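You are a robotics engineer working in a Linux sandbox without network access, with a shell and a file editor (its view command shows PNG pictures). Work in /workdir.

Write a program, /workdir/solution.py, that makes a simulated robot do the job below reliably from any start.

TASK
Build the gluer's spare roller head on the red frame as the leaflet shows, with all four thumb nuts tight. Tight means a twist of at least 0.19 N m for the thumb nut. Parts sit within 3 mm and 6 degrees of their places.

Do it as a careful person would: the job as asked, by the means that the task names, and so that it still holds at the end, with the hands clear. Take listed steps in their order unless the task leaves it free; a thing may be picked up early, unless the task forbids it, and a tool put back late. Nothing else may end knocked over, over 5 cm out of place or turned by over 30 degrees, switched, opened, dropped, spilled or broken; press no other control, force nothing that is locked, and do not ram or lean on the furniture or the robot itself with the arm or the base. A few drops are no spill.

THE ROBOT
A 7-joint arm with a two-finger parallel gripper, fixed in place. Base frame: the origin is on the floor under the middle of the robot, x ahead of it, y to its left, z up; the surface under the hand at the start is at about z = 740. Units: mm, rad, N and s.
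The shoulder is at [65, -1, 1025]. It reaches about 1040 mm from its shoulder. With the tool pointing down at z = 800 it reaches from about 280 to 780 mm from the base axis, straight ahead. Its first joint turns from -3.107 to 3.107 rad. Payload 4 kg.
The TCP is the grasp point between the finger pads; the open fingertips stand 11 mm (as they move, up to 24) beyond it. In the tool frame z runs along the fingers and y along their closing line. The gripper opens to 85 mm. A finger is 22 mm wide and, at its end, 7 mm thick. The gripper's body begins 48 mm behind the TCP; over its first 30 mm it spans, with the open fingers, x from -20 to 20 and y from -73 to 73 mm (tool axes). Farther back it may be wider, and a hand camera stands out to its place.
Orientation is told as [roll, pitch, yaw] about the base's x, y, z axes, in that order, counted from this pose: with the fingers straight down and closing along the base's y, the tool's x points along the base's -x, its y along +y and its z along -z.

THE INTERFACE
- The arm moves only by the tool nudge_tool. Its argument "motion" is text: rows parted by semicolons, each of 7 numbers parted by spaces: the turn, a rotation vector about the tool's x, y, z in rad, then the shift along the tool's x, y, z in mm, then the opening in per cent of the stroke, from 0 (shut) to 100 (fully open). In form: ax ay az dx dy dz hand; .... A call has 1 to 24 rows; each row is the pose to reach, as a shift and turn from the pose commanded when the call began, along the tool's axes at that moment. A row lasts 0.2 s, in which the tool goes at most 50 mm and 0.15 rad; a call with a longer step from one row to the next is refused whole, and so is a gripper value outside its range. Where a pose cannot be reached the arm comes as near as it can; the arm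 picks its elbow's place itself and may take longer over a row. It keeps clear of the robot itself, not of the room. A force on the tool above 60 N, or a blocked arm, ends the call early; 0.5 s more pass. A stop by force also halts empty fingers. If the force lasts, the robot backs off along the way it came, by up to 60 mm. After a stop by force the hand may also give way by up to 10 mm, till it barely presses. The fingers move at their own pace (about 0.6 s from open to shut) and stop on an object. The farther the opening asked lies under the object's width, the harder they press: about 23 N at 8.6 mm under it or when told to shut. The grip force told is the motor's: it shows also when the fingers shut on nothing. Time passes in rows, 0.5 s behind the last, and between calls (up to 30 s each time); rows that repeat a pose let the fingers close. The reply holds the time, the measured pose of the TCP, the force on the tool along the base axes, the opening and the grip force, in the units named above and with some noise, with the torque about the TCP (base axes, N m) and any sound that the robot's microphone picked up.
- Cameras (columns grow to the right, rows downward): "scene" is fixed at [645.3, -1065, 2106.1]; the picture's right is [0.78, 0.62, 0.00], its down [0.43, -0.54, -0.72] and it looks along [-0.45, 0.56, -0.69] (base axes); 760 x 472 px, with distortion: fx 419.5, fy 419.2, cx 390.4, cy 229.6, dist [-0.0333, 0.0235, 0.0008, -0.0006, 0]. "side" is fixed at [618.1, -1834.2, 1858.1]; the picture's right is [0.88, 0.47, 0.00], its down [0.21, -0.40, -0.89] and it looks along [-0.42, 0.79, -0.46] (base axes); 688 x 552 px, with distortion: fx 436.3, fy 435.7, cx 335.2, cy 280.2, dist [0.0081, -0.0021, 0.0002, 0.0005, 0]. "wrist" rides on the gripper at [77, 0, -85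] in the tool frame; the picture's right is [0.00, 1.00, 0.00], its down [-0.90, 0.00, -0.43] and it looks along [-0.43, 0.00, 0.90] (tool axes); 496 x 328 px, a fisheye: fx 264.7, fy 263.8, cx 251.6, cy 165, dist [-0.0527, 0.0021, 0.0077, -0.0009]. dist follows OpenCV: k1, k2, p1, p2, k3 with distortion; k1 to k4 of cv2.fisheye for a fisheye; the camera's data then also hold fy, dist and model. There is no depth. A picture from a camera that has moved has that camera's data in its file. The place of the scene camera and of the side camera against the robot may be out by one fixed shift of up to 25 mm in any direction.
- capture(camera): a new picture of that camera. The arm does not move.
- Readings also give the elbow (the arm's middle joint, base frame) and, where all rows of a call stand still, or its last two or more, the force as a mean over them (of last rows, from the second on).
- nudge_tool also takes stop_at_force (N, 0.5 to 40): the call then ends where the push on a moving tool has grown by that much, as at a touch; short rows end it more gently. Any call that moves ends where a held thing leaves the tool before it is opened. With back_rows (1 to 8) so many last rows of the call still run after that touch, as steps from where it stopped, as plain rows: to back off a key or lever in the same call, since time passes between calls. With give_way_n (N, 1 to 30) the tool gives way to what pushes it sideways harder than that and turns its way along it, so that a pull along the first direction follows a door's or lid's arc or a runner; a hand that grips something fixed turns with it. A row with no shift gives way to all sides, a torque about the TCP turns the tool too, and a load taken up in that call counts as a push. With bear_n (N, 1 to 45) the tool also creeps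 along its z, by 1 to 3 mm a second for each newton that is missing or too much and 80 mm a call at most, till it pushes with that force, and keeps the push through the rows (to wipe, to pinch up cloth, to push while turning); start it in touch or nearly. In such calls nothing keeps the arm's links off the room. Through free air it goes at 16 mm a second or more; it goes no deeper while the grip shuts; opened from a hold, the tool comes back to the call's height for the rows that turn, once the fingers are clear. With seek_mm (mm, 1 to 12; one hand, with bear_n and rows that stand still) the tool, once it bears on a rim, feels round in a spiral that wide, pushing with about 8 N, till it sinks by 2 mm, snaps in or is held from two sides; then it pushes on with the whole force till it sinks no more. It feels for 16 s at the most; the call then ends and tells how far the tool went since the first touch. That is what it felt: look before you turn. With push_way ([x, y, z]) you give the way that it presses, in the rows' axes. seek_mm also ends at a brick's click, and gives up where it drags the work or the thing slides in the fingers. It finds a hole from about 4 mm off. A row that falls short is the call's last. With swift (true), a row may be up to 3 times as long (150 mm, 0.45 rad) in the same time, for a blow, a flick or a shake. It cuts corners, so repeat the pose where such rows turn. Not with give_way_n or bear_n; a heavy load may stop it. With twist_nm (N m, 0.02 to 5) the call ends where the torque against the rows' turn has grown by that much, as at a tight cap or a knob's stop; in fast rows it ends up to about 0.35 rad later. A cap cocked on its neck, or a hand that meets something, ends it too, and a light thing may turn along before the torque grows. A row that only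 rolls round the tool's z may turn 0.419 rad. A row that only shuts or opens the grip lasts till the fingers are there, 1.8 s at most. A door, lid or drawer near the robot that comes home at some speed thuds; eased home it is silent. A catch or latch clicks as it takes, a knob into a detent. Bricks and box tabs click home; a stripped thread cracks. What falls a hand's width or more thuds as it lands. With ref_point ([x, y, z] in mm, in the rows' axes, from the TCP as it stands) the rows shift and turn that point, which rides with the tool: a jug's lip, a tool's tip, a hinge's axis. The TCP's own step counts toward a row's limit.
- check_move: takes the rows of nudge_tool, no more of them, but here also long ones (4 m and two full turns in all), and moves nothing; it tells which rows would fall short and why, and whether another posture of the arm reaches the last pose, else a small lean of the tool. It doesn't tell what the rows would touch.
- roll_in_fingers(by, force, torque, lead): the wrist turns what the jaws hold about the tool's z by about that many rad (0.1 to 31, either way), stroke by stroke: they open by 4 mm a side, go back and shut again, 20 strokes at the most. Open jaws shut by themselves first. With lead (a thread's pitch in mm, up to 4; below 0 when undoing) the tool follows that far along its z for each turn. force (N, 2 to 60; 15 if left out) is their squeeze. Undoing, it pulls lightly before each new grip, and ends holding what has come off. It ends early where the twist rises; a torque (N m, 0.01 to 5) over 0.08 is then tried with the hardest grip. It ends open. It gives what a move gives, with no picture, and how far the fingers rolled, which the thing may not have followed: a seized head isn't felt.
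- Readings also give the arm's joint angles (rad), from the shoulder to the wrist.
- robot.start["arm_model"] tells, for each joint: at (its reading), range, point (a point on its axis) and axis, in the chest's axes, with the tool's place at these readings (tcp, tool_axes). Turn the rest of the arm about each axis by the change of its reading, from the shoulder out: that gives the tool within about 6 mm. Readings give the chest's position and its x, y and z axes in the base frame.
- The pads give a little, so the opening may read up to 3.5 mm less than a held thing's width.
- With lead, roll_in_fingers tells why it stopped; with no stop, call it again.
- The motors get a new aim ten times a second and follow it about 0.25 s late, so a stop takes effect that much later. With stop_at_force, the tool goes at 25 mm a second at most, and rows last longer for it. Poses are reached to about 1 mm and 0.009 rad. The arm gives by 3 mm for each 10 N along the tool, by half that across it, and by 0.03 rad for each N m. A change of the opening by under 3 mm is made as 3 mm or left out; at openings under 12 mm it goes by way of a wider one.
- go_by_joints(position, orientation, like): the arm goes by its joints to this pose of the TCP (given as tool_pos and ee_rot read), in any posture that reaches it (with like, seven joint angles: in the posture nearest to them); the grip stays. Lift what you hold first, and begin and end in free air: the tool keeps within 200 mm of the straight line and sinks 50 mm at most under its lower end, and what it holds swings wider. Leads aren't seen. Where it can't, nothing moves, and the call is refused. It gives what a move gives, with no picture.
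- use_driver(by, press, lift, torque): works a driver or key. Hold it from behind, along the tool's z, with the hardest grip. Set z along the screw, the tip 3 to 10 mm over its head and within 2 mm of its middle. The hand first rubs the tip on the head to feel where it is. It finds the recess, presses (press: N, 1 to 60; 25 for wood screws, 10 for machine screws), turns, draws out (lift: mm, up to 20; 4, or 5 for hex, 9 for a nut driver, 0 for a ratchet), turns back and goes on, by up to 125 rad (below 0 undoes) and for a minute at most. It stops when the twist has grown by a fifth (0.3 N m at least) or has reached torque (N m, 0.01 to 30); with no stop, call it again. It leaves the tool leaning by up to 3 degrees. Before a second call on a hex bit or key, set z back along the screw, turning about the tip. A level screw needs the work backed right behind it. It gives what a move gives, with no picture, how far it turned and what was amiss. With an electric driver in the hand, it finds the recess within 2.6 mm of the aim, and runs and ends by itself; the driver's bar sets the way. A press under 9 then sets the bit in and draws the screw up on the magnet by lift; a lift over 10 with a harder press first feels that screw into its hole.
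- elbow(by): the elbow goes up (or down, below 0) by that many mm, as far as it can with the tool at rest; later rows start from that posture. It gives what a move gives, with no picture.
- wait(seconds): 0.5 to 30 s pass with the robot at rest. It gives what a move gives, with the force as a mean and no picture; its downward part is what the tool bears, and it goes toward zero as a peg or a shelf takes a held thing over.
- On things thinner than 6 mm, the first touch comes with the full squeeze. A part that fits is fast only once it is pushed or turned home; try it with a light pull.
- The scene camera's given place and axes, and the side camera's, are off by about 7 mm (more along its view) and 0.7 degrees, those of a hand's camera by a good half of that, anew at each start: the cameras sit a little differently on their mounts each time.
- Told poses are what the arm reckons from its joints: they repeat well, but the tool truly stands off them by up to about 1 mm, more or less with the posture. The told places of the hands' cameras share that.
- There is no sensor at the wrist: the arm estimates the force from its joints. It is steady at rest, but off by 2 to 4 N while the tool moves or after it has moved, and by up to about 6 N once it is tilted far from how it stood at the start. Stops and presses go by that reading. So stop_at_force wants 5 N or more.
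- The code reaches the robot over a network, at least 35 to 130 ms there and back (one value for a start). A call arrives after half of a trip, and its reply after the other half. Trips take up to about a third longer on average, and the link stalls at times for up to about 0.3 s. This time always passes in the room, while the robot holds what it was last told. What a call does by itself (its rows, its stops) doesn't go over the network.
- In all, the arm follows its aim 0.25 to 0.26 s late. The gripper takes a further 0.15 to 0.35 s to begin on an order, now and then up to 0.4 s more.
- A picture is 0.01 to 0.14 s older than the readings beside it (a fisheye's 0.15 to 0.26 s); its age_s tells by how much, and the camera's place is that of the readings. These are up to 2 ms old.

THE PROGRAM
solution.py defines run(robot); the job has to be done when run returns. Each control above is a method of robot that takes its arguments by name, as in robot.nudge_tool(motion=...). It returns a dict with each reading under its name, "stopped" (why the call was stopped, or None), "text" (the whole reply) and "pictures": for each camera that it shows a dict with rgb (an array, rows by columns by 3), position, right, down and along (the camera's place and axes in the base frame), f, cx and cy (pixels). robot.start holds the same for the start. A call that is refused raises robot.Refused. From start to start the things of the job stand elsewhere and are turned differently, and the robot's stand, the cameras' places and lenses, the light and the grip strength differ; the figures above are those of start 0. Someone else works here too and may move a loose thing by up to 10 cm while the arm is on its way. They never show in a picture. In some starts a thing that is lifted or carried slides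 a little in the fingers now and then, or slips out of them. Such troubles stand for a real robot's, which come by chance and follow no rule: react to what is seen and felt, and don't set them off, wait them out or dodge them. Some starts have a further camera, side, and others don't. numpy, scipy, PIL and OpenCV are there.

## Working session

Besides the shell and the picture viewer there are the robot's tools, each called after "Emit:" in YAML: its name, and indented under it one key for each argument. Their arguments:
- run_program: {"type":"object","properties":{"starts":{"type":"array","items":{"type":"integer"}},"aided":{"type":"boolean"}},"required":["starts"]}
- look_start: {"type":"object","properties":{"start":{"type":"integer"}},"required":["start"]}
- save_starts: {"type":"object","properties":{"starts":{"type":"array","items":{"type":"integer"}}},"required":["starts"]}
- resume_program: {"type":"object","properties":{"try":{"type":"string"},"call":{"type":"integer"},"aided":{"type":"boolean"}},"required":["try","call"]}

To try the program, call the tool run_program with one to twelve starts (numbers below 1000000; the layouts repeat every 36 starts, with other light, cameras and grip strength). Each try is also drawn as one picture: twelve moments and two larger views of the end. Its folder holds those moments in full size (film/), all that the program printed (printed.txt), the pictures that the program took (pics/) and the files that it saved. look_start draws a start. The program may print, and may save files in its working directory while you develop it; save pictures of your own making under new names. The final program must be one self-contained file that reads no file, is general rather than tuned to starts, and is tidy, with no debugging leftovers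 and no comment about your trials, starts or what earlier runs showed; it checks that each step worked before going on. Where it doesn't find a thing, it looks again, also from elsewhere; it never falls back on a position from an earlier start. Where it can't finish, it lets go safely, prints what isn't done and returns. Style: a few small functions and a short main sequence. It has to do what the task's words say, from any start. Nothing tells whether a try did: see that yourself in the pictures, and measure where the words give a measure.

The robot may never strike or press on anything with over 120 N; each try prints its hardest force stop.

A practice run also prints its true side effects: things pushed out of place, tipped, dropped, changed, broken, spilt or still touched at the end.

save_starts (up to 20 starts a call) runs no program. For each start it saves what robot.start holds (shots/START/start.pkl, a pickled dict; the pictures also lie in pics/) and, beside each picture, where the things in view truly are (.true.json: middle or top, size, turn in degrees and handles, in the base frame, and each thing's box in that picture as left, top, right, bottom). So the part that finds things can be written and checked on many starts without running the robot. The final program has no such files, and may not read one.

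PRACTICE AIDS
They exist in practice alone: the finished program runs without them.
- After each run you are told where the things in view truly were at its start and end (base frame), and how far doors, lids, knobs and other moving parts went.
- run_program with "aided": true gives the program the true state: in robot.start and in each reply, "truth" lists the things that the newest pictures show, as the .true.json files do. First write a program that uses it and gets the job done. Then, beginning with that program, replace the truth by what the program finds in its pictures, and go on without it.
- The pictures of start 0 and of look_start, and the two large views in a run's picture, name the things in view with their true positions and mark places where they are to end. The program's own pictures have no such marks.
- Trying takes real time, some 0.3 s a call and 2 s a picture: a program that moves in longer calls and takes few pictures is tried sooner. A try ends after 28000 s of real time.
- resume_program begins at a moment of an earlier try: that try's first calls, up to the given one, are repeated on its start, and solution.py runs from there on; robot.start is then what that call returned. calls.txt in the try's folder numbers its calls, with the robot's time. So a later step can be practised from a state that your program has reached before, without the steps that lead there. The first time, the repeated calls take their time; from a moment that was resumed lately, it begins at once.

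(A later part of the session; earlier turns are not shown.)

Emit:
run_program:
  starts: [20,24,29,30,31,32,33,34,35,361,364,367]

```text
start 20: the program ran to its end; ended at 3431 s after 1580 calls; force stops 0; side effects: none; picture: runs/042_start20/film.png
truly, at the start (base frame, mm): roller frame middle [578.0, 395.0, 823.0], turned -50.0 degrees; glue trough middle [939.0, 264.0, 759.0], turned -107.0 degrees; short bearing block middle [454.0, 468.0, 750.0], turned -36.0 degrees; tall bearing block middle [258.0, 606.0, 773.0], turned 80.0 degrees; keeper block middle [289.0, 528.0, 759.0], turned -82.0 degrees; green buffer middle [228.0, 450.0, 749.0], turned 93.0 degrees; bridge bar middle [179.0, 561.0, 763.0], turned 44.0 degrees; short bearing block middle [644.0, 210.0, 760.0], turned 64.0 degrees; tall bearing block middle [742.0, 125.0, 773.0], turned 94.0 degrees; keeper block middle [654.0, 74.0, 759.0], turned -148.0 degrees; green buffer middle [721.0, 47.0, 758.0], turned 139.0 degrees; bridge bar middle [598.0, 138.0, 763.0], turned 45.0 degrees; ribbed glue roller middle [351.0, 603.0, 775.0], turned -46.0 degrees; chrome roller middle [769.0, 182.0, 775.0], turned -45.0 degrees; brass feed plate middle [451.0, 737.0, 753.0], turned -166.0 degrees; stripper comb middle [808.0, 343.0, 754.0], turned -44.0 degrees
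truly, at the end (base frame, mm): roller frame middle [571.0, 370.0, 823.0], turned -47.0 degrees; glue trough middle [571.0, 370.0, 767.0], turned 134.0 degrees; short bearing block middle [513.0, 432.0, 791.0], turned 133.0 degrees; tall bearing block middle [512.0, 431.0, 826.0], turned 133.0 degrees; keeper block middle [513.0, 431.0, 859.0], turned -47.0 degrees; green buffer middle [513.0, 431.0, 872.0], turned 95.0 degrees; bridge bar middle [512.0, 431.0, 887.0], turned -47.0 degrees; short bearing block middle [630.0, 308.0, 791.0], turned 133.0 degrees; tall bearing block middle [629.0, 308.0, 826.0], turned 133.0 degrees; keeper block middle [629.0, 308.0, 859.0], turned -47.0 degrees; green buffer middle [628.0, 308.0, 872.0], turned 168.0 degrees; bridge bar middle [629.0, 307.0, 887.0], turned 133.0 degrees; ribbed glue roller middle [571.0, 370.0, 792.0], turned -47.0 degrees; chrome roller middle [571.0, 369.0, 839.0], turned 133.0 degrees; brass feed plate middle [534.0, 335.0, 818.0], turned -46.0 degrees; stripper comb middle [608.0, 405.0, 818.0], turned -46.0 degrees
p24 the glue trough has shifted too far in the fingers
p76 the arm did not get where it should
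The roller head is built and its four nuts are tight.

start 24: the program ran to its end; ended at 2981 s after 1313 calls; force stops 0; side effects: none; picture: runs/042_start24/film.png
truly, at the start (base frame, mm): roller frame middle [404.0, 448.0, 823.0], turned -138.0 degrees; glue trough middle [759.0, 326.0, 762.0], turned 40.0 degrees; short bearing block middle [300.0, 530.0, 751.0], turned -179.0 degrees; tall bearing block middle [64.0, 667.0, 773.0], turned 51.0 degrees; keeper block middle [90.0, 702.0, 759.0], turned 28.0 degrees; green buffer middle [58.0, 564.0, 749.0], turned 136.0 degrees; bridge bar middle [40.0, 637.0, 763.0], turned 47.0 degrees; short bearing block middle [532.0, 257.0, 760.0], turned 76.0 degrees; tall bearing block middle [538.0, 181.0, 773.0], turned 69.0 degrees; keeper block middle [639.0, 139.0, 759.0], turned -42.0 degrees; green buffer middle [612.0, 180.0, 758.0], turned -64.0 degrees; bridge bar middle [459.0, 209.0, 763.0], turned 48.0 degrees; ribbed glue roller middle [209.0, 687.0, 775.0], turned -43.0 degrees; chrome roller middle [628.0, 262.0, 775.0], turned -42.0 degrees; brass feed plate middle [321.0, 740.0, 756.0], turned 167.0 degrees; stripper comb middle [679.0, 398.0, 756.0], turned -158.0 degrees
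truly, at the end (base frame, mm): roller frame middle [403.0, 448.0, 823.0], turned -138.0 degrees; glue trough middle [403.0, 449.0, 767.0], turned 42.0 degrees; tall bearing block middle [467.0, 505.0, 826.0], turned 42.0 degrees; keeper block middle [467.0, 505.0, 859.0], turned 42.0 degrees; bridge bar middle [465.0, 505.0, 887.0], turned 42.0 degrees; short bearing block middle [467.0, 505.0, 791.0], turned -138.0 degrees; tall bearing block middle [341.0, 391.0, 826.0], turned -138.0 degrees; keeper block middle [340.0, 391.0, 859.0], turned 42.0 degrees; green buffer middle [467.0, 505.0, 872.0], turned 56.0 degrees; bridge bar middle [340.0, 391.0, 887.0], turned -138.0 degrees; ribbed glue roller middle [404.0, 448.0, 792.0], turned -138.0 degrees; chrome roller middle [404.0, 448.0, 839.0], turned 42.0 degrees; brass feed plate middle [369.0, 486.0, 818.0], turned -138.0 degrees; stripper comb middle [438.0, 410.0, 818.0], turned -138.0 degrees; thumb nut middle [323.0, 410.0, 899.0], turned -124.0 degrees; thumb nut middle [358.0, 372.0, 899.0], turned 82.0 degrees
p19 the glue trough is not in the fingers
p47 the short bearing block is not in the fingers
p170 the thumb nut is not in the fingers
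The roller head is built and its four nuts are tight.

start 29: the program crashed; ended at 2534 s after 1340 calls; force stops 0; side effects: none; picture: runs/042_start29/film.png
truly, at the start (base frame, mm): roller frame middle [598.0, 388.0, 823.0], turned -144.0 degrees; glue trough middle [919.0, 270.0, 759.0], turned -139.0 degrees; short bearing block middle [417.0, 481.0, 760.0], turned 124.0 degrees; tall bearing block middle [232.0, 470.0, 773.0], turned 17.0 degrees; keeper block middle [151.0, 525.0, 750.0], turned 36.0 degrees; green buffer middle [339.0, 537.0, 758.0], turned -146.0 degrees; bridge bar middle [180.0, 555.0, 763.0], turned 45.0 degrees; short bearing block middle [634.0, 202.0, 760.0], turned -103.0 degrees; tall bearing block middle [695.0, 100.0, 773.0], turned 50.0 degrees; keeper block middle [773.0, 59.0, 759.0], turned -45.0 degrees; green buffer middle [658.0, 78.0, 758.0], turned -45.0 degrees; bridge bar middle [598.0, 138.0, 763.0], turned 45.0 degrees; ribbed glue roller middle [351.0, 599.0, 775.0], turned -45.0 degrees; chrome roller middle [769.0, 182.0, 775.0], turned -45.0 degrees; brass feed plate middle [502.0, 594.0, 756.0], turned -41.0 degrees; stripper comb middle [842.0, 344.0, 753.0], turned -165.0 degrees
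truly, at the end (base frame, mm): roller frame middle [547.0, 347.0, 823.0], turned -144.0 degrees; glue trough middle [547.0, 347.0, 767.0], turned 36.0 degrees; short bearing block middle [616.0, 397.0, 791.0], turned 36.0 degrees; tall bearing block middle [616.0, 397.0, 826.0], turned -144.0 degrees; keeper block middle [151.0, 525.0, 750.0], turned 36.0 degrees; green buffer middle [339.0, 537.0, 758.0], turned -146.0 degrees; bridge bar middle [180.0, 555.0, 763.0], turned 45.0 degrees; short bearing block middle [479.0, 297.0, 791.0], turned -144.0 degrees; tall bearing block middle [479.0, 298.0, 826.0], turned 36.0 degrees; keeper block middle [772.0, 58.0, 759.0], turned -45.0 degrees; green buffer middle [657.0, 77.0, 758.0], turned -45.0 degrees; bridge bar middle [597.0, 137.0, 763.0], turned 45.0 degrees; ribbed glue roller middle [548.0, 348.0, 792.0], turned -144.0 degrees; chrome roller middle [547.0, 348.0, 839.0], turned 36.0 degrees; brass feed plate middle [517.0, 388.0, 818.0], turned -144.0 degrees; stripper comb middle [578.0, 306.0, 818.0], turned -144.0 degrees
p50 the short bearing block is not where it was
p108 the chrome roller is not where it was
Stopped: the chrome roller is not where it was. Not built in: chrome roller, keeper block, keeper block, green buffer, green buffer, bridge bar, bridge bar, thumb nut, thumb nut, thumb nut, thumb nut
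Traceback (most recent call last):
  File "solution.py", line 1874, in run
    finally: save(); say('end', _rs.getrusage(0).ru_maxrss // 1024, 'MB', round(_tm.process_time()), 'cpu')
             ~~~~^^
  File "solution.py", line 1867, in save
    _pk.dump(_LOG, open('log.pkl', 'wb'))
    ~~~~~~~~^^^^^^^^^^^^^^^^^^^^^^^^^^^^^
_pickle.PicklingError: Can't pickle <class '<run_path>.Sighting'>: import of module '<run_path>' failed

start 30: the program ran to its end; ended at 2775 s after 1161 calls; force stops 0; side effects: none; picture: runs/042_start30/film.png
truly, at the start (base frame, mm): roller frame middle [462.0, 420.0, 823.0], turned 130.0 degrees; glue trough middle [777.0, 230.0, 762.0], turned -45.0 degrees; short bearing block middle [288.0, 487.0, 760.0], turned 111.0 degrees; tall bearing block middle [221.0, 555.0, 773.0], turned -109.0 degrees; keeper block middle [100.0, 494.0, 750.0], turned 71.0 degrees; green buffer middle [160.0, 616.0, 758.0], turned -146.0 degrees; bridge bar middle [68.0, 593.0, 763.0], turned 44.0 degrees; short bearing block middle [566.0, 206.0, 760.0], turned -86.0 degrees; tall bearing block middle [591.0, 47.0, 773.0], turned -50.0 degrees; keeper block middle [667.0, 94.0, 759.0], turned -45.0 degrees; green buffer middle [537.0, 103.0, 758.0], turned 38.0 degrees; bridge bar middle [491.0, 173.0, 763.0], turned 45.0 degrees; ribbed glue roller middle [240.0, 633.0, 775.0], turned -46.0 degrees; chrome roller middle [663.0, 217.0, 775.0], turned -45.0 degrees; brass feed plate middle [303.0, 722.0, 764.0], turned -129.0 degrees; stripper comb middle [781.0, 357.0, 747.0], turned -11.0 degrees
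truly, at the end (base frame, mm): roller frame middle [461.0, 420.0, 823.0], turned 131.0 degrees; glue trough middle [461.0, 420.0, 767.0], turned 131.0 degrees; short bearing block middle [406.0, 485.0, 791.0], turned 131.0 degrees; tall bearing block middle [406.0, 484.0, 826.0], turned 131.0 degrees; keeper block middle [407.0, 485.0, 859.0], turned 131.0 degrees; green buffer middle [407.0, 485.0, 872.0], turned 173.0 degrees; bridge bar middle [517.0, 356.0, 887.0], turned -49.0 degrees; short bearing block middle [517.0, 355.0, 791.0], turned -50.0 degrees; tall bearing block middle [517.0, 355.0, 826.0], turned -49.0 degrees; keeper block middle [517.0, 356.0, 859.0], turned -49.0 degrees; green buffer middle [518.0, 356.0, 872.0], turned 68.0 degrees; bridge bar middle [407.0, 485.0, 887.0], turned 131.0 degrees; ribbed glue roller middle [462.0, 419.0, 792.0], turned -49.0 degrees; chrome roller middle [461.0, 420.0, 839.0], turned 131.0 degrees; brass feed plate middle [500.0, 453.0, 818.0], turned 131.0 degrees; stripper comb middle [423.0, 387.0, 818.0], turned 131.0 degrees
The roller head is built and its four nuts are tight.

start 31: the program ran to its end; ended at 2799 s after 1197 calls; force stops 0; side effects: none; picture: runs/042_start31/film.png
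truly, at the start (base frame, mm): roller frame middle [467.0, 445.0, 823.0], turned -38.0 degrees; glue trough middle [789.0, 284.0, 762.0], turned 52.0 degrees; short bearing block middle [284.0, 505.0, 760.0], turned -62.0 degrees; tall bearing block middle [103.0, 658.0, 773.0], turned -111.0 degrees; keeper block middle [174.0, 591.0, 759.0], turned 64.0 degrees; green buffer middle [135.0, 555.0, 758.0], turned -61.0 degrees; bridge bar middle [74.0, 590.0, 763.0], turned 45.0 degrees; short bearing block middle [568.0, 216.0, 760.0], turned -161.0 degrees; tall bearing block middle [587.0, 157.0, 773.0], turned 139.0 degrees; keeper block middle [657.0, 131.0, 759.0], turned 11.0 degrees; green buffer middle [537.0, 130.0, 758.0], turned 123.0 degrees; bridge bar middle [491.0, 173.0, 763.0], turned 45.0 degrees; ribbed glue roller middle [245.0, 634.0, 775.0], turned -45.0 degrees; chrome roller middle [663.0, 217.0, 775.0], turned -45.0 degrees; brass feed plate middle [403.0, 719.0, 753.0], turned -94.0 degrees; stripper comb middle [699.0, 379.0, 758.0], turned -18.0 degrees
truly, at the end (base frame, mm): roller frame middle [467.0, 445.0, 823.0], turned -38.0 degrees; glue trough middle [467.0, 445.0, 767.0], turned 142.0 degrees; short bearing block middle [400.0, 497.0, 791.0], turned -38.0 degrees; tall bearing block middle [400.0, 497.0, 826.0], turned 142.0 degrees; keeper block middle [400.0, 497.0, 859.0], turned -38.0 degrees; green buffer middle [400.0, 497.0, 872.0], turned -133.0 degrees; bridge bar middle [400.0, 498.0, 887.0], turned -38.0 degrees; short bearing block middle [534.0, 393.0, 791.0], turned 142.0 degrees; tall bearing block middle [534.0, 393.0, 826.0], turned 142.0 degrees; keeper block middle [534.0, 393.0, 859.0], turned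 -38.0 degrees; green buffer middle [533.0, 393.0, 872.0], turned -153.0 degrees; bridge bar middle [534.0, 393.0, 887.0], turned 142.0 degrees; ribbed glue roller middle [467.0, 445.0, 792.0], turned 142.0 degrees; chrome roller middle [467.0, 444.0, 839.0], turned -38.0 degrees; brass feed plate middle [436.0, 405.0, 818.0], turned -37.0 degrees; stripper comb middle [499.0, 485.0, 818.0], turned -38.0 degrees
p60 the feed plate has shifted too far in the fingers
p66 the fingers got no grip on the feed plate
The roller head is built and its four nuts are tight.

start 32: the program ran to its end; ended at 2673 s after 1140 calls; force stops 0; side effects: none; picture: runs/042_start32/film.png
truly, at the start (base frame, mm): roller frame middle [544.0, 358.0, 823.0], turned -43.0 degrees; glue trough middle [848.0, 159.0, 762.0], turned -45.0 degrees; short bearing block middle [358.0, 409.0, 760.0], turned 88.0 degrees; tall bearing block middle [204.0, 593.0, 773.0], turned -163.0 degrees; keeper block middle [232.0, 525.0, 759.0], turned 35.0 degrees; green buffer middle [137.0, 475.0, 749.0], turned -16.0 degrees; bridge bar middle [145.0, 520.0, 763.0], turned 45.0 degrees; short bearing block middle [626.0, 152.0, 760.0], turned 169.0 degrees; tall bearing block middle [656.0, 110.0, 773.0], turned 118.0 degrees; keeper block middle [738.0, 23.0, 759.0], turned -45.0 degrees; green buffer middle [701.0, 62.0, 758.0], turned -48.0 degrees; bridge bar middle [562.0, 103.0, 763.0], turned 45.0 degrees; ribbed glue roller middle [316.0, 564.0, 775.0], turned -45.0 degrees; chrome roller middle [733.0, 146.0, 775.0], turned -45.0 degrees; brass feed plate middle [460.0, 688.0, 747.0], turned -144.0 degrees; stripper comb middle [875.0, 274.0, 747.0], turned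 16.0 degrees
truly, at the end (base frame, mm): roller frame middle [544.0, 358.0, 823.0], turned -43.0 degrees; glue trough middle [544.0, 358.0, 767.0], turned 137.0 degrees; short bearing block middle [482.0, 416.0, 791.0], turned -43.0 degrees; tall bearing block middle [482.0, 416.0, 826.0], turned 137.0 degrees; keeper block middle [482.0, 416.0, 859.0], turned -43.0 degrees; green buffer middle [482.0, 415.0, 872.0], turned -31.0 degrees; bridge bar middle [482.0, 416.0, 887.0], turned -43.0 degrees; short bearing block middle [607.0, 301.0, 791.0], turned 137.0 degrees; tall bearing block middle [607.0, 300.0, 826.0], turned 137.0 degrees; keeper block middle [607.0, 300.0, 859.0], turned -43.0 degrees; green buffer middle [608.0, 301.0, 872.0], turned -8.0 degrees; bridge bar middle [607.0, 301.0, 887.0], turned 138.0 degrees; ribbed glue roller middle [545.0, 358.0, 792.0], turned 137.0 degrees; chrome roller middle [545.0, 358.0, 839.0], turned -43.0 degrees; brass feed plate middle [509.0, 321.0, 818.0], turned -43.0 degrees; stripper comb middle [579.0, 395.0, 818.0], turned -43.0 degrees
The roller head is built and its four nuts are tight.

start 33: the program ran to its end; ended at 2802 s after 1225 calls; force stops 0; side effects: none; picture: runs/042_start33/film.png
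truly, at the start (base frame, mm): roller frame middle [557.0, 419.0, 823.0], turned 33.0 degrees; glue trough middle [870.0, 270.0, 762.0], turned 77.0 degrees; short bearing block middle [366.0, 521.0, 760.0], turned -48.0 degrees; tall bearing block middle [172.0, 665.0, 773.0], turned -62.0 degrees; keeper block middle [237.0, 626.0, 759.0], turned -25.0 degrees; green buffer middle [284.0, 542.0, 758.0], turned 145.0 degrees; bridge bar middle [146.0, 603.0, 763.0], turned 45.0 degrees; short bearing block middle [644.0, 204.0, 760.0], turned 6.0 degrees; tall bearing block middle [664.0, 83.0, 773.0], turned -30.0 degrees; keeper block middle [763.0, 108.0, 759.0], turned -156.0 degrees; green buffer middle [728.0, 73.0, 758.0], turned -172.0 degrees; bridge bar middle [562.0, 173.0, 763.0], turned 45.0 degrees; ribbed glue roller middle [317.0, 647.0, 775.0], turned -45.0 degrees; chrome roller middle [733.0, 217.0, 775.0], turned -45.0 degrees; brass feed plate middle [353.0, 752.0, 763.0], turned 62.0 degrees; stripper comb middle [772.0, 385.0, 755.0], turned 63.0 degrees
truly, at the end (base frame, mm): roller frame middle [541.0, 408.0, 823.0], turned 31.0 degrees; glue trough middle [540.0, 408.0, 767.0], turned -149.0 degrees; short bearing block middle [469.0, 364.0, 791.0], turned 32.0 degrees; tall bearing block middle [469.0, 364.0, 826.0], turned 31.0 degrees; keeper block middle [468.0, 364.0, 859.0], turned 31.0 degrees; green buffer middle [612.0, 453.0, 872.0], turned -168.0 degrees; bridge bar middle [469.0, 364.0, 887.0], turned 31.0 degrees; short bearing block middle [614.0, 453.0, 791.0], turned 31.0 degrees; tall bearing block middle [614.0, 452.0, 826.0], turned 31.0 degrees; keeper block middle [613.0, 453.0, 859.0], turned 31.0 degrees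; green buffer middle [468.0, 364.0, 872.0], turned -64.0 degrees; bridge bar middle [614.0, 453.0, 887.0], turned -148.0 degrees; ribbed glue roller middle [542.0, 409.0, 792.0], turned -148.0 degrees; chrome roller middle [542.0, 409.0, 839.0], turned 31.0 degrees; brass feed plate middle [568.0, 364.0, 818.0], turned 31.0 degrees; stripper comb middle [514.0, 452.0, 818.0], turned 31.0 degrees
The roller head is built and its four nuts are tight.

start 34: the program ran to its end; ended at 2583 s after 1088 calls; force stops 0; side effects: none; picture: runs/042_start34/film.png
truly, at the start (base frame, mm): roller frame middle [426.0, 231.0, 823.0], turned -147.0 degrees; glue trough middle [792.0, 228.0, 753.0], turned 136.0 degrees; short bearing block middle [254.0, 359.0, 760.0], turned -46.0 degrees; tall bearing block middle [173.0, 442.0, 773.0], turned -38.0 degrees; keeper block middle [205.0, 404.0, 759.0], turned -110.0 degrees; green buffer middle [121.0, 363.0, 758.0], turned 173.0 degrees; bridge bar middle [80.0, 441.0, 763.0], turned 44.0 degrees; short bearing block middle [556.0, 84.0, 760.0], turned 114.0 degrees; tall bearing block middle [627.0, 19.0, 773.0], turned -72.0 degrees; keeper block middle [667.0, -47.0, 759.0], turned -45.0 degrees; green buffer middle [553.0, 21.0, 758.0], turned -61.0 degrees; bridge bar middle [491.0, 32.0, 763.0], turned 45.0 degrees; ribbed glue roller middle [252.0, 482.0, 775.0], turned -46.0 degrees; chrome roller middle [663.0, 76.0, 775.0], turned -45.0 degrees; brass feed plate middle [322.0, 651.0, 753.0], turned 165.0 degrees; stripper comb middle [736.0, 119.0, 761.0], turned -60.0 degrees
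truly, at the end (base frame, mm): roller frame middle [426.0, 231.0, 823.0], turned -147.0 degrees; glue trough middle [426.0, 231.0, 767.0], turned -147.0 degrees; short bearing block middle [355.0, 185.0, 791.0], turned -147.0 degrees; tall bearing block middle [355.0, 185.0, 826.0], turned -147.0 degrees; keeper block middle [355.0, 185.0, 859.0], turned 33.0 degrees; green buffer middle [498.0, 277.0, 872.0], turned 31.0 degrees; bridge bar middle [498.0, 277.0, 887.0], turned -147.0 degrees; short bearing block middle [498.0, 277.0, 791.0], turned 33.0 degrees; tall bearing block middle [498.0, 277.0, 826.0], turned -147.0 degrees; keeper block middle [498.0, 277.0, 859.0], turned -147.0 degrees; green buffer middle [355.0, 185.0, 872.0], turned -123.0 degrees; bridge bar middle [356.0, 185.0, 887.0], turned 33.0 degrees; ribbed glue roller middle [427.0, 231.0, 792.0], turned -147.0 degrees; chrome roller middle [427.0, 231.0, 839.0], turned 33.0 degrees; brass feed plate middle [398.0, 274.0, 818.0], turned -147.0 degrees; stripper comb middle [454.0, 188.0, 818.0], turned -147.0 degrees
The roller head is built and its four nuts are tight.

start 35: the program ran to its end; ended at 2621 s after 1128 calls; force stops 0; side effects: none; picture: runs/042_start35/film.png
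truly, at the start (base frame, mm): roller frame middle [471.0, 371.0, 823.0], turned -55.0 degrees; glue trough middle [822.0, 233.0, 762.0], turned -108.0 degrees; short bearing block middle [284.0, 475.0, 760.0], turned -43.0 degrees; tall bearing block middle [149.0, 575.0, 773.0], turned -97.0 degrees; keeper block middle [200.0, 535.0, 759.0], turned -112.0 degrees; green buffer middle [150.0, 475.0, 758.0], turned 54.0 degrees; bridge bar middle [107.0, 550.0, 763.0], turned 47.0 degrees; short bearing block middle [554.0, 177.0, 760.0], turned -134.0 degrees; tall bearing block middle [688.0, 108.0, 773.0], turned -25.0 degrees; keeper block middle [636.0, 3.0, 759.0], turned 56.0 degrees; green buffer middle [607.0, 59.0, 758.0], turned -161.0 degrees; bridge bar middle [527.0, 138.0, 763.0], turned 45.0 degrees; ribbed glue roller middle [277.0, 598.0, 775.0], turned -43.0 degrees; chrome roller middle [698.0, 182.0, 775.0], turned -45.0 degrees; brass feed plate middle [428.0, 658.0, 755.0], turned -156.0 degrees; stripper comb middle [754.0, 385.0, 752.0], turned -91.0 degrees
truly, at the end (base frame, mm): roller frame middle [471.0, 371.0, 823.0], turned -55.0 degrees; glue trough middle [470.0, 371.0, 767.0], turned -55.0 degrees; short bearing block middle [421.0, 441.0, 791.0], turned -55.0 degrees; tall bearing block middle [422.0, 441.0, 826.0], turned -55.0 degrees; keeper block middle [422.0, 440.0, 859.0], turned 125.0 degrees; green buffer middle [422.0, 440.0, 872.0], turned 12.0 degrees; bridge bar middle [422.0, 440.0, 887.0], turned -54.0 degrees; short bearing block middle [520.0, 301.0, 791.0], turned -55.0 degrees; tall bearing block middle [520.0, 301.0, 826.0], turned -55.0 degrees; keeper block middle [520.0, 302.0, 859.0], turned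 125.0 degrees; green buffer middle [520.0, 302.0, 872.0], turned -129.0 degrees; bridge bar middle [519.0, 302.0, 887.0], turned 126.0 degrees; ribbed glue roller middle [471.0, 371.0, 792.0], turned -55.0 degrees; chrome roller middle [471.0, 372.0, 839.0], turned 125.0 degrees; brass feed plate middle [429.0, 342.0, 818.0], turned -55.0 degrees; stripper comb middle [512.0, 401.0, 818.0], turned -55.0 degrees
The roller head is built and its four nuts are tight.

start 361: the program crashed; ended at 3685 s after 1799 calls; force stops 0; side effects: head nut00 on the floor; picture: runs/042_start361/film.png
truly, at the start (base frame, mm): roller frame middle [501.0, 316.0, 823.0], turned -131.0 degrees; glue trough middle [883.0, 195.0, 761.0], turned -89.0 degrees; short bearing block middle [359.0, 407.0, 760.0], turned 127.0 degrees; tall bearing block middle [212.0, 578.0, 773.0], turned -29.0 degrees; keeper block middle [269.0, 496.0, 759.0], turned -9.0 degrees; green buffer middle [223.0, 440.0, 758.0], turned -7.0 degrees; bridge bar middle [145.0, 520.0, 763.0], turned 45.0 degrees; short bearing block middle [610.0, 151.0, 760.0], turned -45.0 degrees; tall bearing block middle [666.0, 106.0, 773.0], turned -144.0 degrees; keeper block middle [706.0, -18.0, 759.0], turned 143.0 degrees; green buffer middle [740.0, 13.0, 758.0], turned -59.0 degrees; bridge bar middle [562.0, 103.0, 763.0], turned 45.0 degrees; ribbed glue roller middle [316.0, 564.0, 775.0], turned -45.0 degrees; chrome roller middle [733.0, 146.0, 775.0], turned -45.0 degrees; brass feed plate middle [392.0, 713.0, 753.0], turned -59.0 degrees; stripper comb middle [777.0, 299.0, 755.0], turned -50.0 degrees
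truly, at the end (base frame, mm): roller frame middle [500.0, 316.0, 823.0], turned -132.0 degrees; glue trough middle [500.0, 317.0, 767.0], turned 48.0 degrees; short bearing block middle [443.0, 253.0, 791.0], turned 48.0 degrees; tall bearing block middle [557.0, 380.0, 826.0], turned 48.0 degrees; keeper block middle [444.0, 253.0, 859.0], turned -132.0 degrees; green buffer middle [444.0, 253.0, 872.0], turned -110.0 degrees; bridge bar middle [558.0, 380.0, 887.0], turned -132.0 degrees; short bearing block middle [556.0, 379.0, 791.0], turned -132.0 degrees; tall bearing block middle [444.0, 253.0, 826.0], turned -132.0 degrees; keeper block middle [557.0, 380.0, 859.0], turned 48.0 degrees; bridge bar middle [443.0, 254.0, 887.0], turned 48.0 degrees; ribbed glue roller middle [499.0, 317.0, 792.0], turned -132.0 degrees; chrome roller middle [501.0, 317.0, 839.0], turned 48.0 degrees; brass feed plate middle [462.0, 350.0, 818.0], turned -132.0 degrees; stripper comb middle [538.0, 282.0, 818.0], turned -132.0 degrees; thumb nut middle [463.0, 236.0, 899.0], turned -102.0 degrees
p85 the tall bearing block is not in the fingers
p160 the thumb nut is not in the fingers
p185 the thumb nut is not in the fingers
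Traceback (most recent call last):
  File "solution.py", line 1873, in run
    try: _run(robot)
         ~~~~^^^^^^^
  File "solution.py", line 1802, in run
    build_in(arm, bench, kind, seat)
    ~~~~~~~~^^^^^^^^^^^^^^^^^^^^^^^^
  File "solution.py", line 1706, in build_in
    look_again(arm, bench, kind, part.middle)
    ~~~~~~~~~~^^^^^^^^^^^^^^^^^^^^^^^^^^^^^^^
  File "solution.py", line 1157, in look_again
    close = look_at_frame(arm, bench) + look_at(arm, bench, bench.frame[:3, 3] + Z * 70, 260, 0.8, 5)
            ~~~~~~~~~~~~~^^^^^^^^^^^^
  File "solution.py", line 1117, in look_at_frame
    return look_at(arm, bench, bench.frame[:3, 3] + Z * 60, 260, 0.3, 4)
  File "solution.py", line 1085, in look_at
    views.append(arm.photograph())
                 ~~~~~~~~~~~~~~^^
  File "solution.py", line 1816, in _photograph
    if len(_LOG['pics']) > 300: raise RuntimeError('development cap on pictures')
                                ^^^^^^^^^^^^^^^^^^^^^^^^^^^^^^^^^^^^^^^^^^^^^^^^^
RuntimeError: development cap on pictures

start 364: the program ran to its end; ended at 2924 s after 1277 calls; force stops 0; side effects: none; picture: runs/042_start364/film.png
truly, at the start (base frame, mm): roller frame middle [559.0, 464.0, 823.0], turned -122.0 degrees; glue trough middle [883.0, 265.0, 762.0], turned -45.0 degrees; short bearing block middle [351.0, 526.0, 760.0], turned 91.0 degrees; tall bearing block middle [213.0, 643.0, 773.0], turned -16.0 degrees; keeper block middle [200.0, 561.0, 759.0], turned -36.0 degrees; green buffer middle [316.0, 580.0, 758.0], turned -177.0 degrees; bridge bar middle [162.0, 617.0, 763.0], turned 48.0 degrees; short bearing block middle [681.0, 248.0, 760.0], turned 82.0 degrees; tall bearing block middle [736.0, 162.0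, 773.0], turned -157.0 degrees; keeper block middle [773.0, 129.0, 759.0], turned -45.0 degrees; green buffer middle [658.0, 148.0, 758.0], turned -45.0 degrees; bridge bar middle [598.0, 209.0, 763.0], turned 45.0 degrees; ribbed glue roller middle [330.0, 671.0, 775.0], turned -42.0 degrees; chrome roller middle [769.0, 252.0, 775.0], turned -45.0 degrees; brass feed plate middle [406.0, 753.0, 756.0], turned 65.0 degrees; stripper comb middle [811.0, 430.0, 753.0], turned -55.0 degrees
truly, at the end (base frame, mm): roller frame middle [560.0, 471.0, 823.0], turned -120.0 degrees; glue trough middle [560.0, 471.0, 767.0], turned -120.0 degrees; short bearing block middle [517.0, 398.0, 791.0], turned 60.0 degrees; tall bearing block middle [602.0, 544.0, 826.0], turned -120.0 degrees; keeper block middle [517.0, 398.0, 859.0], turned -120.0 degrees; bridge bar middle [602.0, 546.0, 887.0], turned -119.0 degrees; short bearing block middle [602.0, 545.0, 791.0], turned 60.0 degrees; tall bearing block middle [517.0, 397.0, 826.0], turned -120.0 degrees; keeper block middle [602.0, 545.0, 859.0], turned -120.0 degrees; green buffer middle [601.0, 544.0, 872.0], turned -88.0 degrees; bridge bar middle [517.0, 397.0, 887.0], turned 60.0 degrees; ribbed glue roller middle [560.0, 472.0, 792.0], turned -120.0 degrees; chrome roller middle [559.0, 470.0, 839.0], turned 60.0 degrees; brass feed plate middle [516.0, 497.0, 818.0], turned -120.0 degrees; stripper comb middle [604.0, 445.0, 818.0], turned -120.0 degrees; thumb nut middle [495.0, 410.0, 899.0], turned 91.0 degrees
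The roller head is built and its four nuts are tight.

start 367: the program ran to its end; ended at 2091 s after 1228 calls; force stops 0; side effects: none; picture: runs/042_start367/film.png
truly, at the start (base frame, mm): roller frame middle [432.0, 231.0, 823.0], turned -144.0 degrees; glue trough middle [836.0, 68.0, 762.0], turned -151.0 degrees; short bearing block middle [361.0, 353.0, 760.0], turned 131.0 degrees; tall bearing block middle [129.0, 465.0, 773.0], turned 162.0 degrees; keeper block middle [215.0, 369.0, 759.0], turned 89.0 degrees; green buffer middle [169.0, 402.0, 758.0], turned 118.0 degrees; bridge bar middle [110.0, 414.0, 763.0], turned 45.0 degrees; short bearing block middle [598.0, 51.0, 760.0], turned -141.0 degrees; tall bearing block middle [634.0, -39.0, 773.0], turned 5.0 degrees; keeper block middle [684.0, -71.0, 759.0], turned -46.0 degrees; green buffer middle [587.0, -64.0, 758.0], turned -45.0 degrees; bridge bar middle [527.0, -4.0, 763.0], turned 45.0 degrees; ribbed glue roller middle [281.0, 457.0, 775.0], turned -45.0 degrees; chrome roller middle [698.0, 40.0, 775.0], turned -45.0 degrees; brass feed plate middle [405.0, 528.0, 756.0], turned -178.0 degrees; stripper comb middle [787.0, 187.0, 752.0], turned -60.0 degrees
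truly, at the end (base frame, mm): roller frame middle [432.0, 231.0, 823.0], turned -144.0 degrees; glue trough middle [432.0, 231.0, 767.0], turned -144.0 degrees; short bearing block middle [364.0, 181.0, 791.0], turned 36.0 degrees; tall bearing block middle [501.0, 281.0, 826.0], turned 36.0 degrees; keeper block middle [363.0, 181.0, 859.0], turned 36.0 degrees; green buffer middle [363.0, 180.0, 872.0], turned 14.0 degrees; bridge bar middle [501.0, 280.0, 887.0], turned -144.0 degrees; short bearing block middle [502.0, 281.0, 791.0], turned -144.0 degrees; tall bearing block middle [363.0, 181.0, 826.0], turned 36.0 degrees; keeper block middle [501.0, 280.0, 859.0], turned -144.0 degrees; green buffer middle [501.0, 279.0, 872.0], turned -99.0 degrees; bridge bar middle [364.0, 180.0, 887.0], turned 36.0 degrees; ribbed glue roller middle [433.0, 231.0, 792.0], turned -144.0 degrees; chrome roller middle [432.0, 231.0, 839.0], turned 36.0 degrees; brass feed plate middle [402.0, 272.0, 818.0], turned -144.0 degrees; stripper comb middle [462.0, 189.0, 818.0], turned -144.0 degrees
p135 the arm did not get where it should
p136 the arm did not get where it should
p137 the arm did not get where it should
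p138 the arm did not get where it should
p139 the arm did not get where it should
p140 the arm did not get where it should
p141 the arm did not get where it should
p142 the arm did not get where it should
p143 the arm did not get where it should
p144 the arm did not get where it should
p145 the arm did not get where it should
p146 the arm did not get where it should
p147 the arm did not get where it should
p148 the arm did not get where it should
p149 the arm did not get where it should
p150 the arm did not get where it should
p151 the arm did not get where it should
p152 the arm did not get where it should
p153 the arm did not get where it should
p154 the arm did not get where it should
Stopped: the arm did not get where it should. Not built in: thumb nut, thumb nut, thumb nut
```

```bash
cd /workdir; cp -r src good/src_042; grep -n "^p13[0-7] " runs/042_start367/log.txt | cut -c1-420 | head -60
```

```text
206:p130 frame [-0.2 -0.2  0.  -0. ] e0.53 l1656
207:p130 check shift 0.8 tilt 0.1 [ 0.1  0.  -0.8] e0.54 l783
208:p133 == thumb nut [250. 272. 757.] tilt 0 merit 0.81 t 1569.1
209:p133 plan w24 o38 lean0 c0.0 > w24 o32 lean0 c0.7 at [378. 160. 899.] tip [0. 0. 5.] True
210:p133 elbow -63.57 None
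211:p133 grip 0.56 24.8 28.4
212:p134 hand [ 0.1  0.3 -0.   0.  -0.   0. ] e0.59
213:p134 frame [-0.1 -0.2  0.1  0.3] e0.60 l682
214:p135 hand [ 0.  0.  0. -0.  0.  0.] e0.58
215:p135 frame [ 0. -0.  0. -0.] e0.61 l696
216:p135 settled [ 0.37  0.42 -0.2 ] [ 0.23 -0.23  0.08] 0.25
217:p135 lowered 0.1 11.01
218:p135 roll : 16.581 / strokes: 6 928.3 -3.06
219:p135 roll : 12.566 / strokes: 5 921.4 -3.06
220:p135 roll : 8.988 / strokes: 5 / stopped: the twist at the wrist rose to the torque asked for 922.9 -2.45
221:p135 elbow 50.8 None
222:p135 travel tool_pos: [206.0, 296.9, 950.8] / wrist_force: [-1.5, -1.3, 1.4] / ft_torque: [-0.07, -0.34, -0.1] / gripper_width: 85.3 / gripper_force: 0.1 / out of reach, approached as far as the arm can: row 8 (row 8: joint 6, 7 at its end (1 is at the shoulder); short by 8.0 mm and 0.035 rad)
223:p135 elbow 257.23 None
224:p135 elbow 257.23 None
225:p135 travel tool_pos: [204.8, 296.5, 946.8] / wrist_force: [-1.2, -1.2, 2.7] / ft_torque: [-0.31, -0.33, -0.2] / gripper_width: 85.3 / gripper_force: 0.0 / out of reach, approached as far as the arm can: row 1 (row 1: joint 6, 7 at its end (1 is at the shoulder); short by 5.0 mm and 0.017 rad)
226:p135 elbow 259.03 None
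227:p135 elbow 259.03 None
228:p135 travel tool_pos: [203.2, 295.7, 942.6] / wrist_force: [-0.8, -0.1, 3.2] / ft_torque: [-0.17, -0.2, -0.09] / gripper_width: 85.3 / gripper_force: 0.0 / out of reach, approached as far as the arm can: row 1 (row 1: joint 6, 7 at its end (1 is at the shoulder); short by 5.0 mm and 0.017 rad)
229:p135 TROUBLE the arm did not get where it should
230:p135 elbow 257.31 None
231:p135 elbow 257.31 None
232:p136 elbow 283.46 None
233:p136 elbow 283.46 None
234:p136 travel tool_pos: [90.7, 312.4, 920.8] / wrist_force: [-1.8, -1.4, 1.6] / ft_torque: [-0.34, -0.29, -0.07] / gripper_width: 85.3 / gripper_force: 0.1 / out of reach, approached as far as the arm can: row 3 (row 3: joint 6, 7 at its end (1 is at the shoulder); short by 3.0 mm and 0.087 rad)
235:p136 elbow 246.15 None
236:p136 elbow 246.15 None
237:p136 travel tool_pos: [92.1, 310.7, 921.0] / wrist_force: [-2.2, 0.1, 2.0] / ft_torque: [-0.37, -0.46, -0.17] / gripper_width: 85.3 / gripper_force: 0.1 / out of reach, approached as far as the arm can: row 2 (row 2: joint 6, 7 at its end (1 is at the shoulder); short by 4.0 mm and 0.105 rad)
238:p136 elbow 249.1 None
239:p136 elbow 249.1 None
240:p136 travel tool_pos: [94.6, 309.8, 921.1] / wrist_force: [-2.6, 0.0, 1.2] / ft_torque: [-0.13, -0.54, -0.25] / gripper_width: 85.3 / gripper_force: 0.0 / out of reach, approached as far as the arm can: row 2 (row 2: joint 6, 7 at its end (1 is at the shoulder); short by 4.0 mm and 0.105 rad)
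241:p136 TROUBLE the arm did not get where it should
242:p136 elbow 248.67 None
243:p136 elbow 248.67 None
244:p137 elbow 295.3 None
245:p137 elbow 296.31 None
246:p137 travel tool_pos: [130.7, 299.4, 924.5] / wrist_force: [-1.6, -0.8, 2.5] / ft_torque: [-0.29, -0.4, -0.13] / gripper_width: 85.3 / gripper_force: 0.1 / out of reach, approached as far as the arm can: row 6 (row 6: joint 6, 7 at its end (1 is at the shoulder); short by 6.0 mm and 0.157 rad)
247:p137 elbow 289.07 None
248:p137 elbow 289.07 None
249:p137 travel tool_pos: [131.6, 298.2, 924.6] / wrist_force: [-1.2, 0.1, 1.4] / ft_torque: [-0.19, -0.45, -0.16] / gripper_width: 85.3 / gripper_force: 0.1 / out of reach, approached as far as the arm can: row 2 (row 2: joint 6, 7 at its end (1 is at the shoulder); short by 5.0 mm and 0.105 rad)
250:p137 elbow 289.4 None
251:p137 elbow 289.4 None
252:p137 travel tool_pos: [132.8, 296.5, 923.8] / wrist_force: [-2.1, -0.8, 0.7] / ft_torque: [-0.34, -0.34, -0.18] / gripper_width: 85.3 / gripper_force: 0.0 / out of reach, approached as far as the arm can: row 2 (row 2: joint 6, 7 at its end (1 is at the shoulder); short by 5.0 mm and 0.105 rad)
253:p137 TROUBLE the arm did not get where it should
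254:p137 elbow 291.0 None
255:p137 elbow 291.0 None
```

```bash
cd /workdir && awk '{p=substr($1,2)+0; if (p>=44 && p<=56 || p>=95) print}' runs/042_start29/log.txt | cut -c1-220 | head -80
```

```text
p44 frame [-0.1  0.1 -0.1  0.1] e0.53 l5885
p44 check shift 0.6 tilt 0.2 [ 0.1 -0.  -0.6] e0.51 l764
p47 == short bearing block [417. 481. 760.] tilt 0 merit 0.45 t 552.0
p50 == short bearing block [417. 481. 760.] tilt 180 merit 0.17 t 574.9
p50 TROUBLE the short bearing block is not where it was
p50 elbow -63.23 None
p53 again missing [] 239 MB 164 cpu
p53 elbow 66.57 None
p56 == short bearing block [351. 487. 760.] tilt 0 merit 0.65 t 624.9
p56 plan w21 o35 lean0 c0.0 > w21 o29 lean0 c0.5 at [616. 397. 780.] tip [0. 0. 9.] True
p56 elbow -44.95 None
p56 grip 0.76 21.2 30.0
p95 frame [ 0.  -0.1 -0.  -0.5] e0.46 l2734
p95 check shift 0.8 tilt 0.1 [-0.1 -0.5 -0.6] e0.46 l973
p98 == chrome roller [768. 182. 775.] tilt 0 merit 0.52 t 1157.3
p98 plan w36 o50 lean15 c0.1 > w36 o44 lean0 c0.0 at [547. 347. 840.] tip [ 0.  0. -8.] True
p98 grip 1.18 35.6 30.6
p99 hand [-0.2 -0.1 -0.   0.   0.   0. ] e0.40
p99 frame [-0.2 -0.   0.   0. ] e0.41 l1219
p100 hand [ 0.2  0.1 -0.   0.   0.   0. ] e0.40
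p100 frame [-0.1 -0.1  0.  -0. ] e0.47 l1691
p100 settled [ 0.01 -0.28  0.2 ] [ 0.29  0.15 -0.19] 0.27
p100 lowered -0.2 22.95
p102 frame [ 0.1  0.4 -0.1  0.2] e0.51 l3428
p105 == chrome roller [546. 348. 839.] tilt 90 merit 0.29 t 1235.2
p108 == chrome roller [546. 348. 839.] tilt 90 merit 0.29 t 1262.4
p108 TROUBLE the chrome roller is not where it was
p108 elbow -54.4 None
p111 again missing ['chrome roller'] 287 MB 259 cpu
p115 elbow 55.55 None
p120 frame [-0.1 -0.   0.   0. ] e0.46 l18580
p120 again missing ['chrome roller'] 321 MB 318 cpu
p128 again missing ['chrome roller'] 341 MB 348 cpu
p136 again missing ['chrome roller'] 375 MB 383 cpu
p139 again missing ['chrome roller'] 375 MB 391 cpu
p139 elbow 52.6 None
p143 elbow -32.09 None
p148 frame [0.1 0.  0.1 0. ] e0.46 l18665
p148 again missing ['chrome roller'] 375 MB 444 cpu
p148 elbow 69.41 None
p149 elbow -38.88 None
p156 again missing ['chrome roller'] 375 MB 479 cpu
p157 elbow 60.77 None
p164 again missing ['chrome roller'] 386 MB 511 cpu
p167 again missing ['chrome roller'] 386 MB 518 cpu
p167 elbow 59.32 None
p176 frame [-0.2 -0.2 -0.1 -0.1] e0.46 l18312
p176 again missing ['chrome roller'] 386 MB 567 cpu
p181 elbow -54.61 None
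p184 again missing ['chrome roller'] 386 MB 598 cpu
p192 again missing ['chrome roller'] 393 MB 635 cpu
p195 again missing ['chrome roller'] 393 MB 644 cpu
p195 elbow -41.1 None
p199 elbow 21.11 None
p204 frame [0.1 0.1 0.1 0. ] e0.45 l18684
p204 again missing ['chrome roller'] 393 MB 696 cpu
p209 elbow -10.27 None
p212 again missing ['chrome roller'] 393 MB 724 cpu
p215 elbow 39.78 None
p220 again missing ['chrome roller'] 400 MB 752 cpu
p223 again missing ['chrome roller'] 400 MB 760 cpu
p223 elbow 6.18 None
p225 elbow -33.63 None
p227 elbow -71.92 None
p232 frame [-0.   0.1 -0.   0. ] e0.48 l18594
p232 again missing ['chrome roller'] 400 MB 814 cpu
p240 again missing ['chrome roller'] 400 MB 843 cpu
p241 elbow -67.64 None
p248 again missing ['chrome roller'] 410 MB 874 cpu
```

```bash
cd /workdir && awk '{p=substr($1,2)+0; if (p>=150) print}' runs/042_start361/log.txt | cut -c1-260 | head -90
```

```text
p150 frame [ 0.7  0.7 -0.   0.3] e0.59 l2254
p150 check shift 1.3 tilt 0.4 [-0.1 -1.2 -0.5] e0.55 l577
p153 == bridge bar [146. 521. 763.] tilt 0 merit 0.78 t 1809.7
p153 plan w18 o32 lean0 c0.0 > w18 o26 lean0 c0.0 at [558. 381. 882.] tip [0. 0. 4.] True
p153 elbow -40.49 None
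p153 grip 0.58 18.0 27.7
p154 hand [-0.9  0.1  0.   0.   0.   0. ] e0.61
p154 frame [ 0.1 -0.1  0.  -0.1] e0.59 l1209
p155 hand [ 0.  0.  0. -0.  0.  0.] e0.64
p155 frame [ 0.2 -0.1  0.   0. ] e0.61 l1177
p155 settled [ 0.03 -0.16 -0.12] [-0.   -0.06 -0.08] 0.19
p155 lowered 0.38 27.36
p155 elbow 25.78 None
p157 frame [ 0.1 -0.2 -0.  -0.1] e0.55 l1949
p157 check shift 1.3 tilt 0.1 [-0.7  1.1 -0.3] e0.61 l769
p158 elbow -43.28 None
p160 == thumb nut [265. 392. 756.] tilt 0 merit 0.80 t 1891.4
p160 plan w24 o38 lean0 c0.0 > w24 o32 lean0 c0.7 at [464. 236. 899.] tip [0. 0. 5.] True
p160 elbow 38.99 None
p160 grip 0.68 24.4 27.9
p160 TROUBLE the thumb nut is not in the fingers
p163 again missing [] 266 MB 262 cpu
p166 == thumb nut [265. 393. 757.] tilt 0 merit 0.82 t 1946.7
p166 plan w24 o38 lean0 c0.2 > w24 o32 lean0 c0.7 at [464. 236. 899.] tip [0. 0. 5.] True
p166 elbow 69.53 None
p166 grip 0.08 23.2 27.8
p166 elbow -73.02 None
p167 hand [-0.4  0.5 -0.   0.  -0.   0. ] e0.58
p167 frame [-0.3 -0.3  0.1  0.3] e0.63 l607
p168 hand [-0.  0. -0.  0. -0.  0.] e0.58
p168 frame [ 0.1 -0.   0.  -0. ] e0.61 l610
p168 settled [-0.61  0.12 -0.08] [-0.23  0.   -0.17] 0.28
p168 lowered 6.42 11.29
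p168 probe 1 0 6.42 2.22 [2.0, -0.9, 2.0]
p168 lowered -1.18 11.29
p168 roll : 16.232 / strokes: 6 927.0 -3.06
p168 roll : 15.708 / strokes: 6 920.7 -3.06
p168 roll : 5.847 / strokes: 4 / stopped: the twist at the wrist rose to the torque asked for 922.8 -2.32
p168 elbow 17.66 None
p171 == thumb nut [724.  62. 757.] tilt 0 merit 0.83 t 2200.1
p171 plan w24 o38 lean0 c0.0 > w24 o32 lean0 c0.7 at [425. 271. 899.] tip [0. 0. 5.] True
p171 elbow -4.9 None
p171 grip 0.24 24.4 27.6
p172 hand [-0.7  0.4 -0.   0.  -0.   0. ] e0.56
p172 frame [ 0.3  0.1  0.  -0.1] e0.59 l486
p173 hand [ 0.  -0.1 -0.   0.  -0.   0. ] e0.56
p173 frame [ 0.   0.1 -0.  -0. ] e0.58 l477
p173 settled [-0.22 -0.02 -0.61] [-0.29  0.06 -0.28] 0.27
p173 lowered 0.09 10.28
p173 roll : 16.232 / strokes: 6 926.7 -3.06
p173 roll : 15.708 / strokes: 6 922.6 -3.06
p173 roll : 5.864 / strokes: 4 / stopped: the twist at the wrist rose to the torque asked for 922.2 -2.3
p173 elbow 52.26 None
p176 == thumb nut [759. -46. 749.] tilt 15 merit 0.81 t 2439.7
p176 plan w24 o38 lean10 c0.2 > w24 o38 lean15 c0.2 at [669.  34. 749.] tip [-0.  1.  8.] False
p176 elbow -46.88 None
p176 grip 0.57 23.6 28.0
p177 hand [-0.7  0.3 -0.   0.   0.   0. ] e0.53 SLID [  2.4   0.1  -5.1   0.  -12.4  -0. ] e0.69
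p177 headroom 2.76
p180 == thumb nut [669.  35. 757.] tilt 0 merit 0.83 t 2490.2
p180 plan w24 o38 lean0 c0.0 > w24 o32 lean0 c0.7 at [577. 363. 899.] tip [0. 0. 5.] True
p180 elbow 53.97 None
p180 grip 0.12 23.2 27.6
p181 hand [-0.2  0.3 -0.  -0.  -0.   0. ] e0.54
p181 frame [ 1.1 -0.4  0.  -0.2] e0.56 l777
p182 hand [ 0. -0. -0. -0. -0.  0.] e0.56
p182 frame [ 0.3 -0.   0.   0. ] e0.57 l789
p182 settled [ 0.2   0.09 -0.4 ] [-0.11  0.17 -0.  ] 0.28
p182 lowered -0.8 10.7
p182 roll : 15.533 / strokes: 6 927.7 -2.81
p182 roll : 15.708 / strokes: 6 920.5 -2.8
p182 roll : 6.51 / strokes: 5 / stopped: the twist at the wrist rose to the torque asked for 922.8 -0.46
p184 elbow -40.4 None
p185 == thumb nut [ 97. 506. 747.] tilt 0 merit 0.77 t 2740.3
p185 plan w24 o38 lean0 c0.0 > w24 o32 lean0 c0.7 at [537. 397. 899.] tip [0. 0. 5.] True
p185 elbow 42.17 None
p185 grip 0.33 24.4 27.8
p185 travel tool_pos: [97.2, 506.0, 917.7] / wrist_force: [-1.1, 1.2, 0.3] / ft_torque: [-0.23, -0.18, -0.03] / gripper_width: 0.0 / gripper_force: 22.5 / heard: thud / stopped in row 5: the held thing left the tool; the commanded pose is now the measured one
p185 TROUBLE the thumb nut is not in the fingers
p188 again missing ['thumb nut'] 280 MB 279 cpu
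p192 elbow -57.77 None
p197 frame [-1.6  0.5 -0.  -0. ] e0.55 l11281
p197 again missing ['thumb nut'] 339 MB 310 cpu
p205 again missing ['thumb nut'] 357 MB 326 cpu
p213 again missing ['thumb nut'] 392 MB 347 cpu
p215 elbow -71.21 None
p216 again missing ['thumb nut'] 392 MB 349 cpu
p218 elbow 59.58 None
p225 frame [-0.1  0.1  0.  -0.1] e0.54 l11096
p225 again missing ['thumb nut'] 392 MB 392 cpu
```

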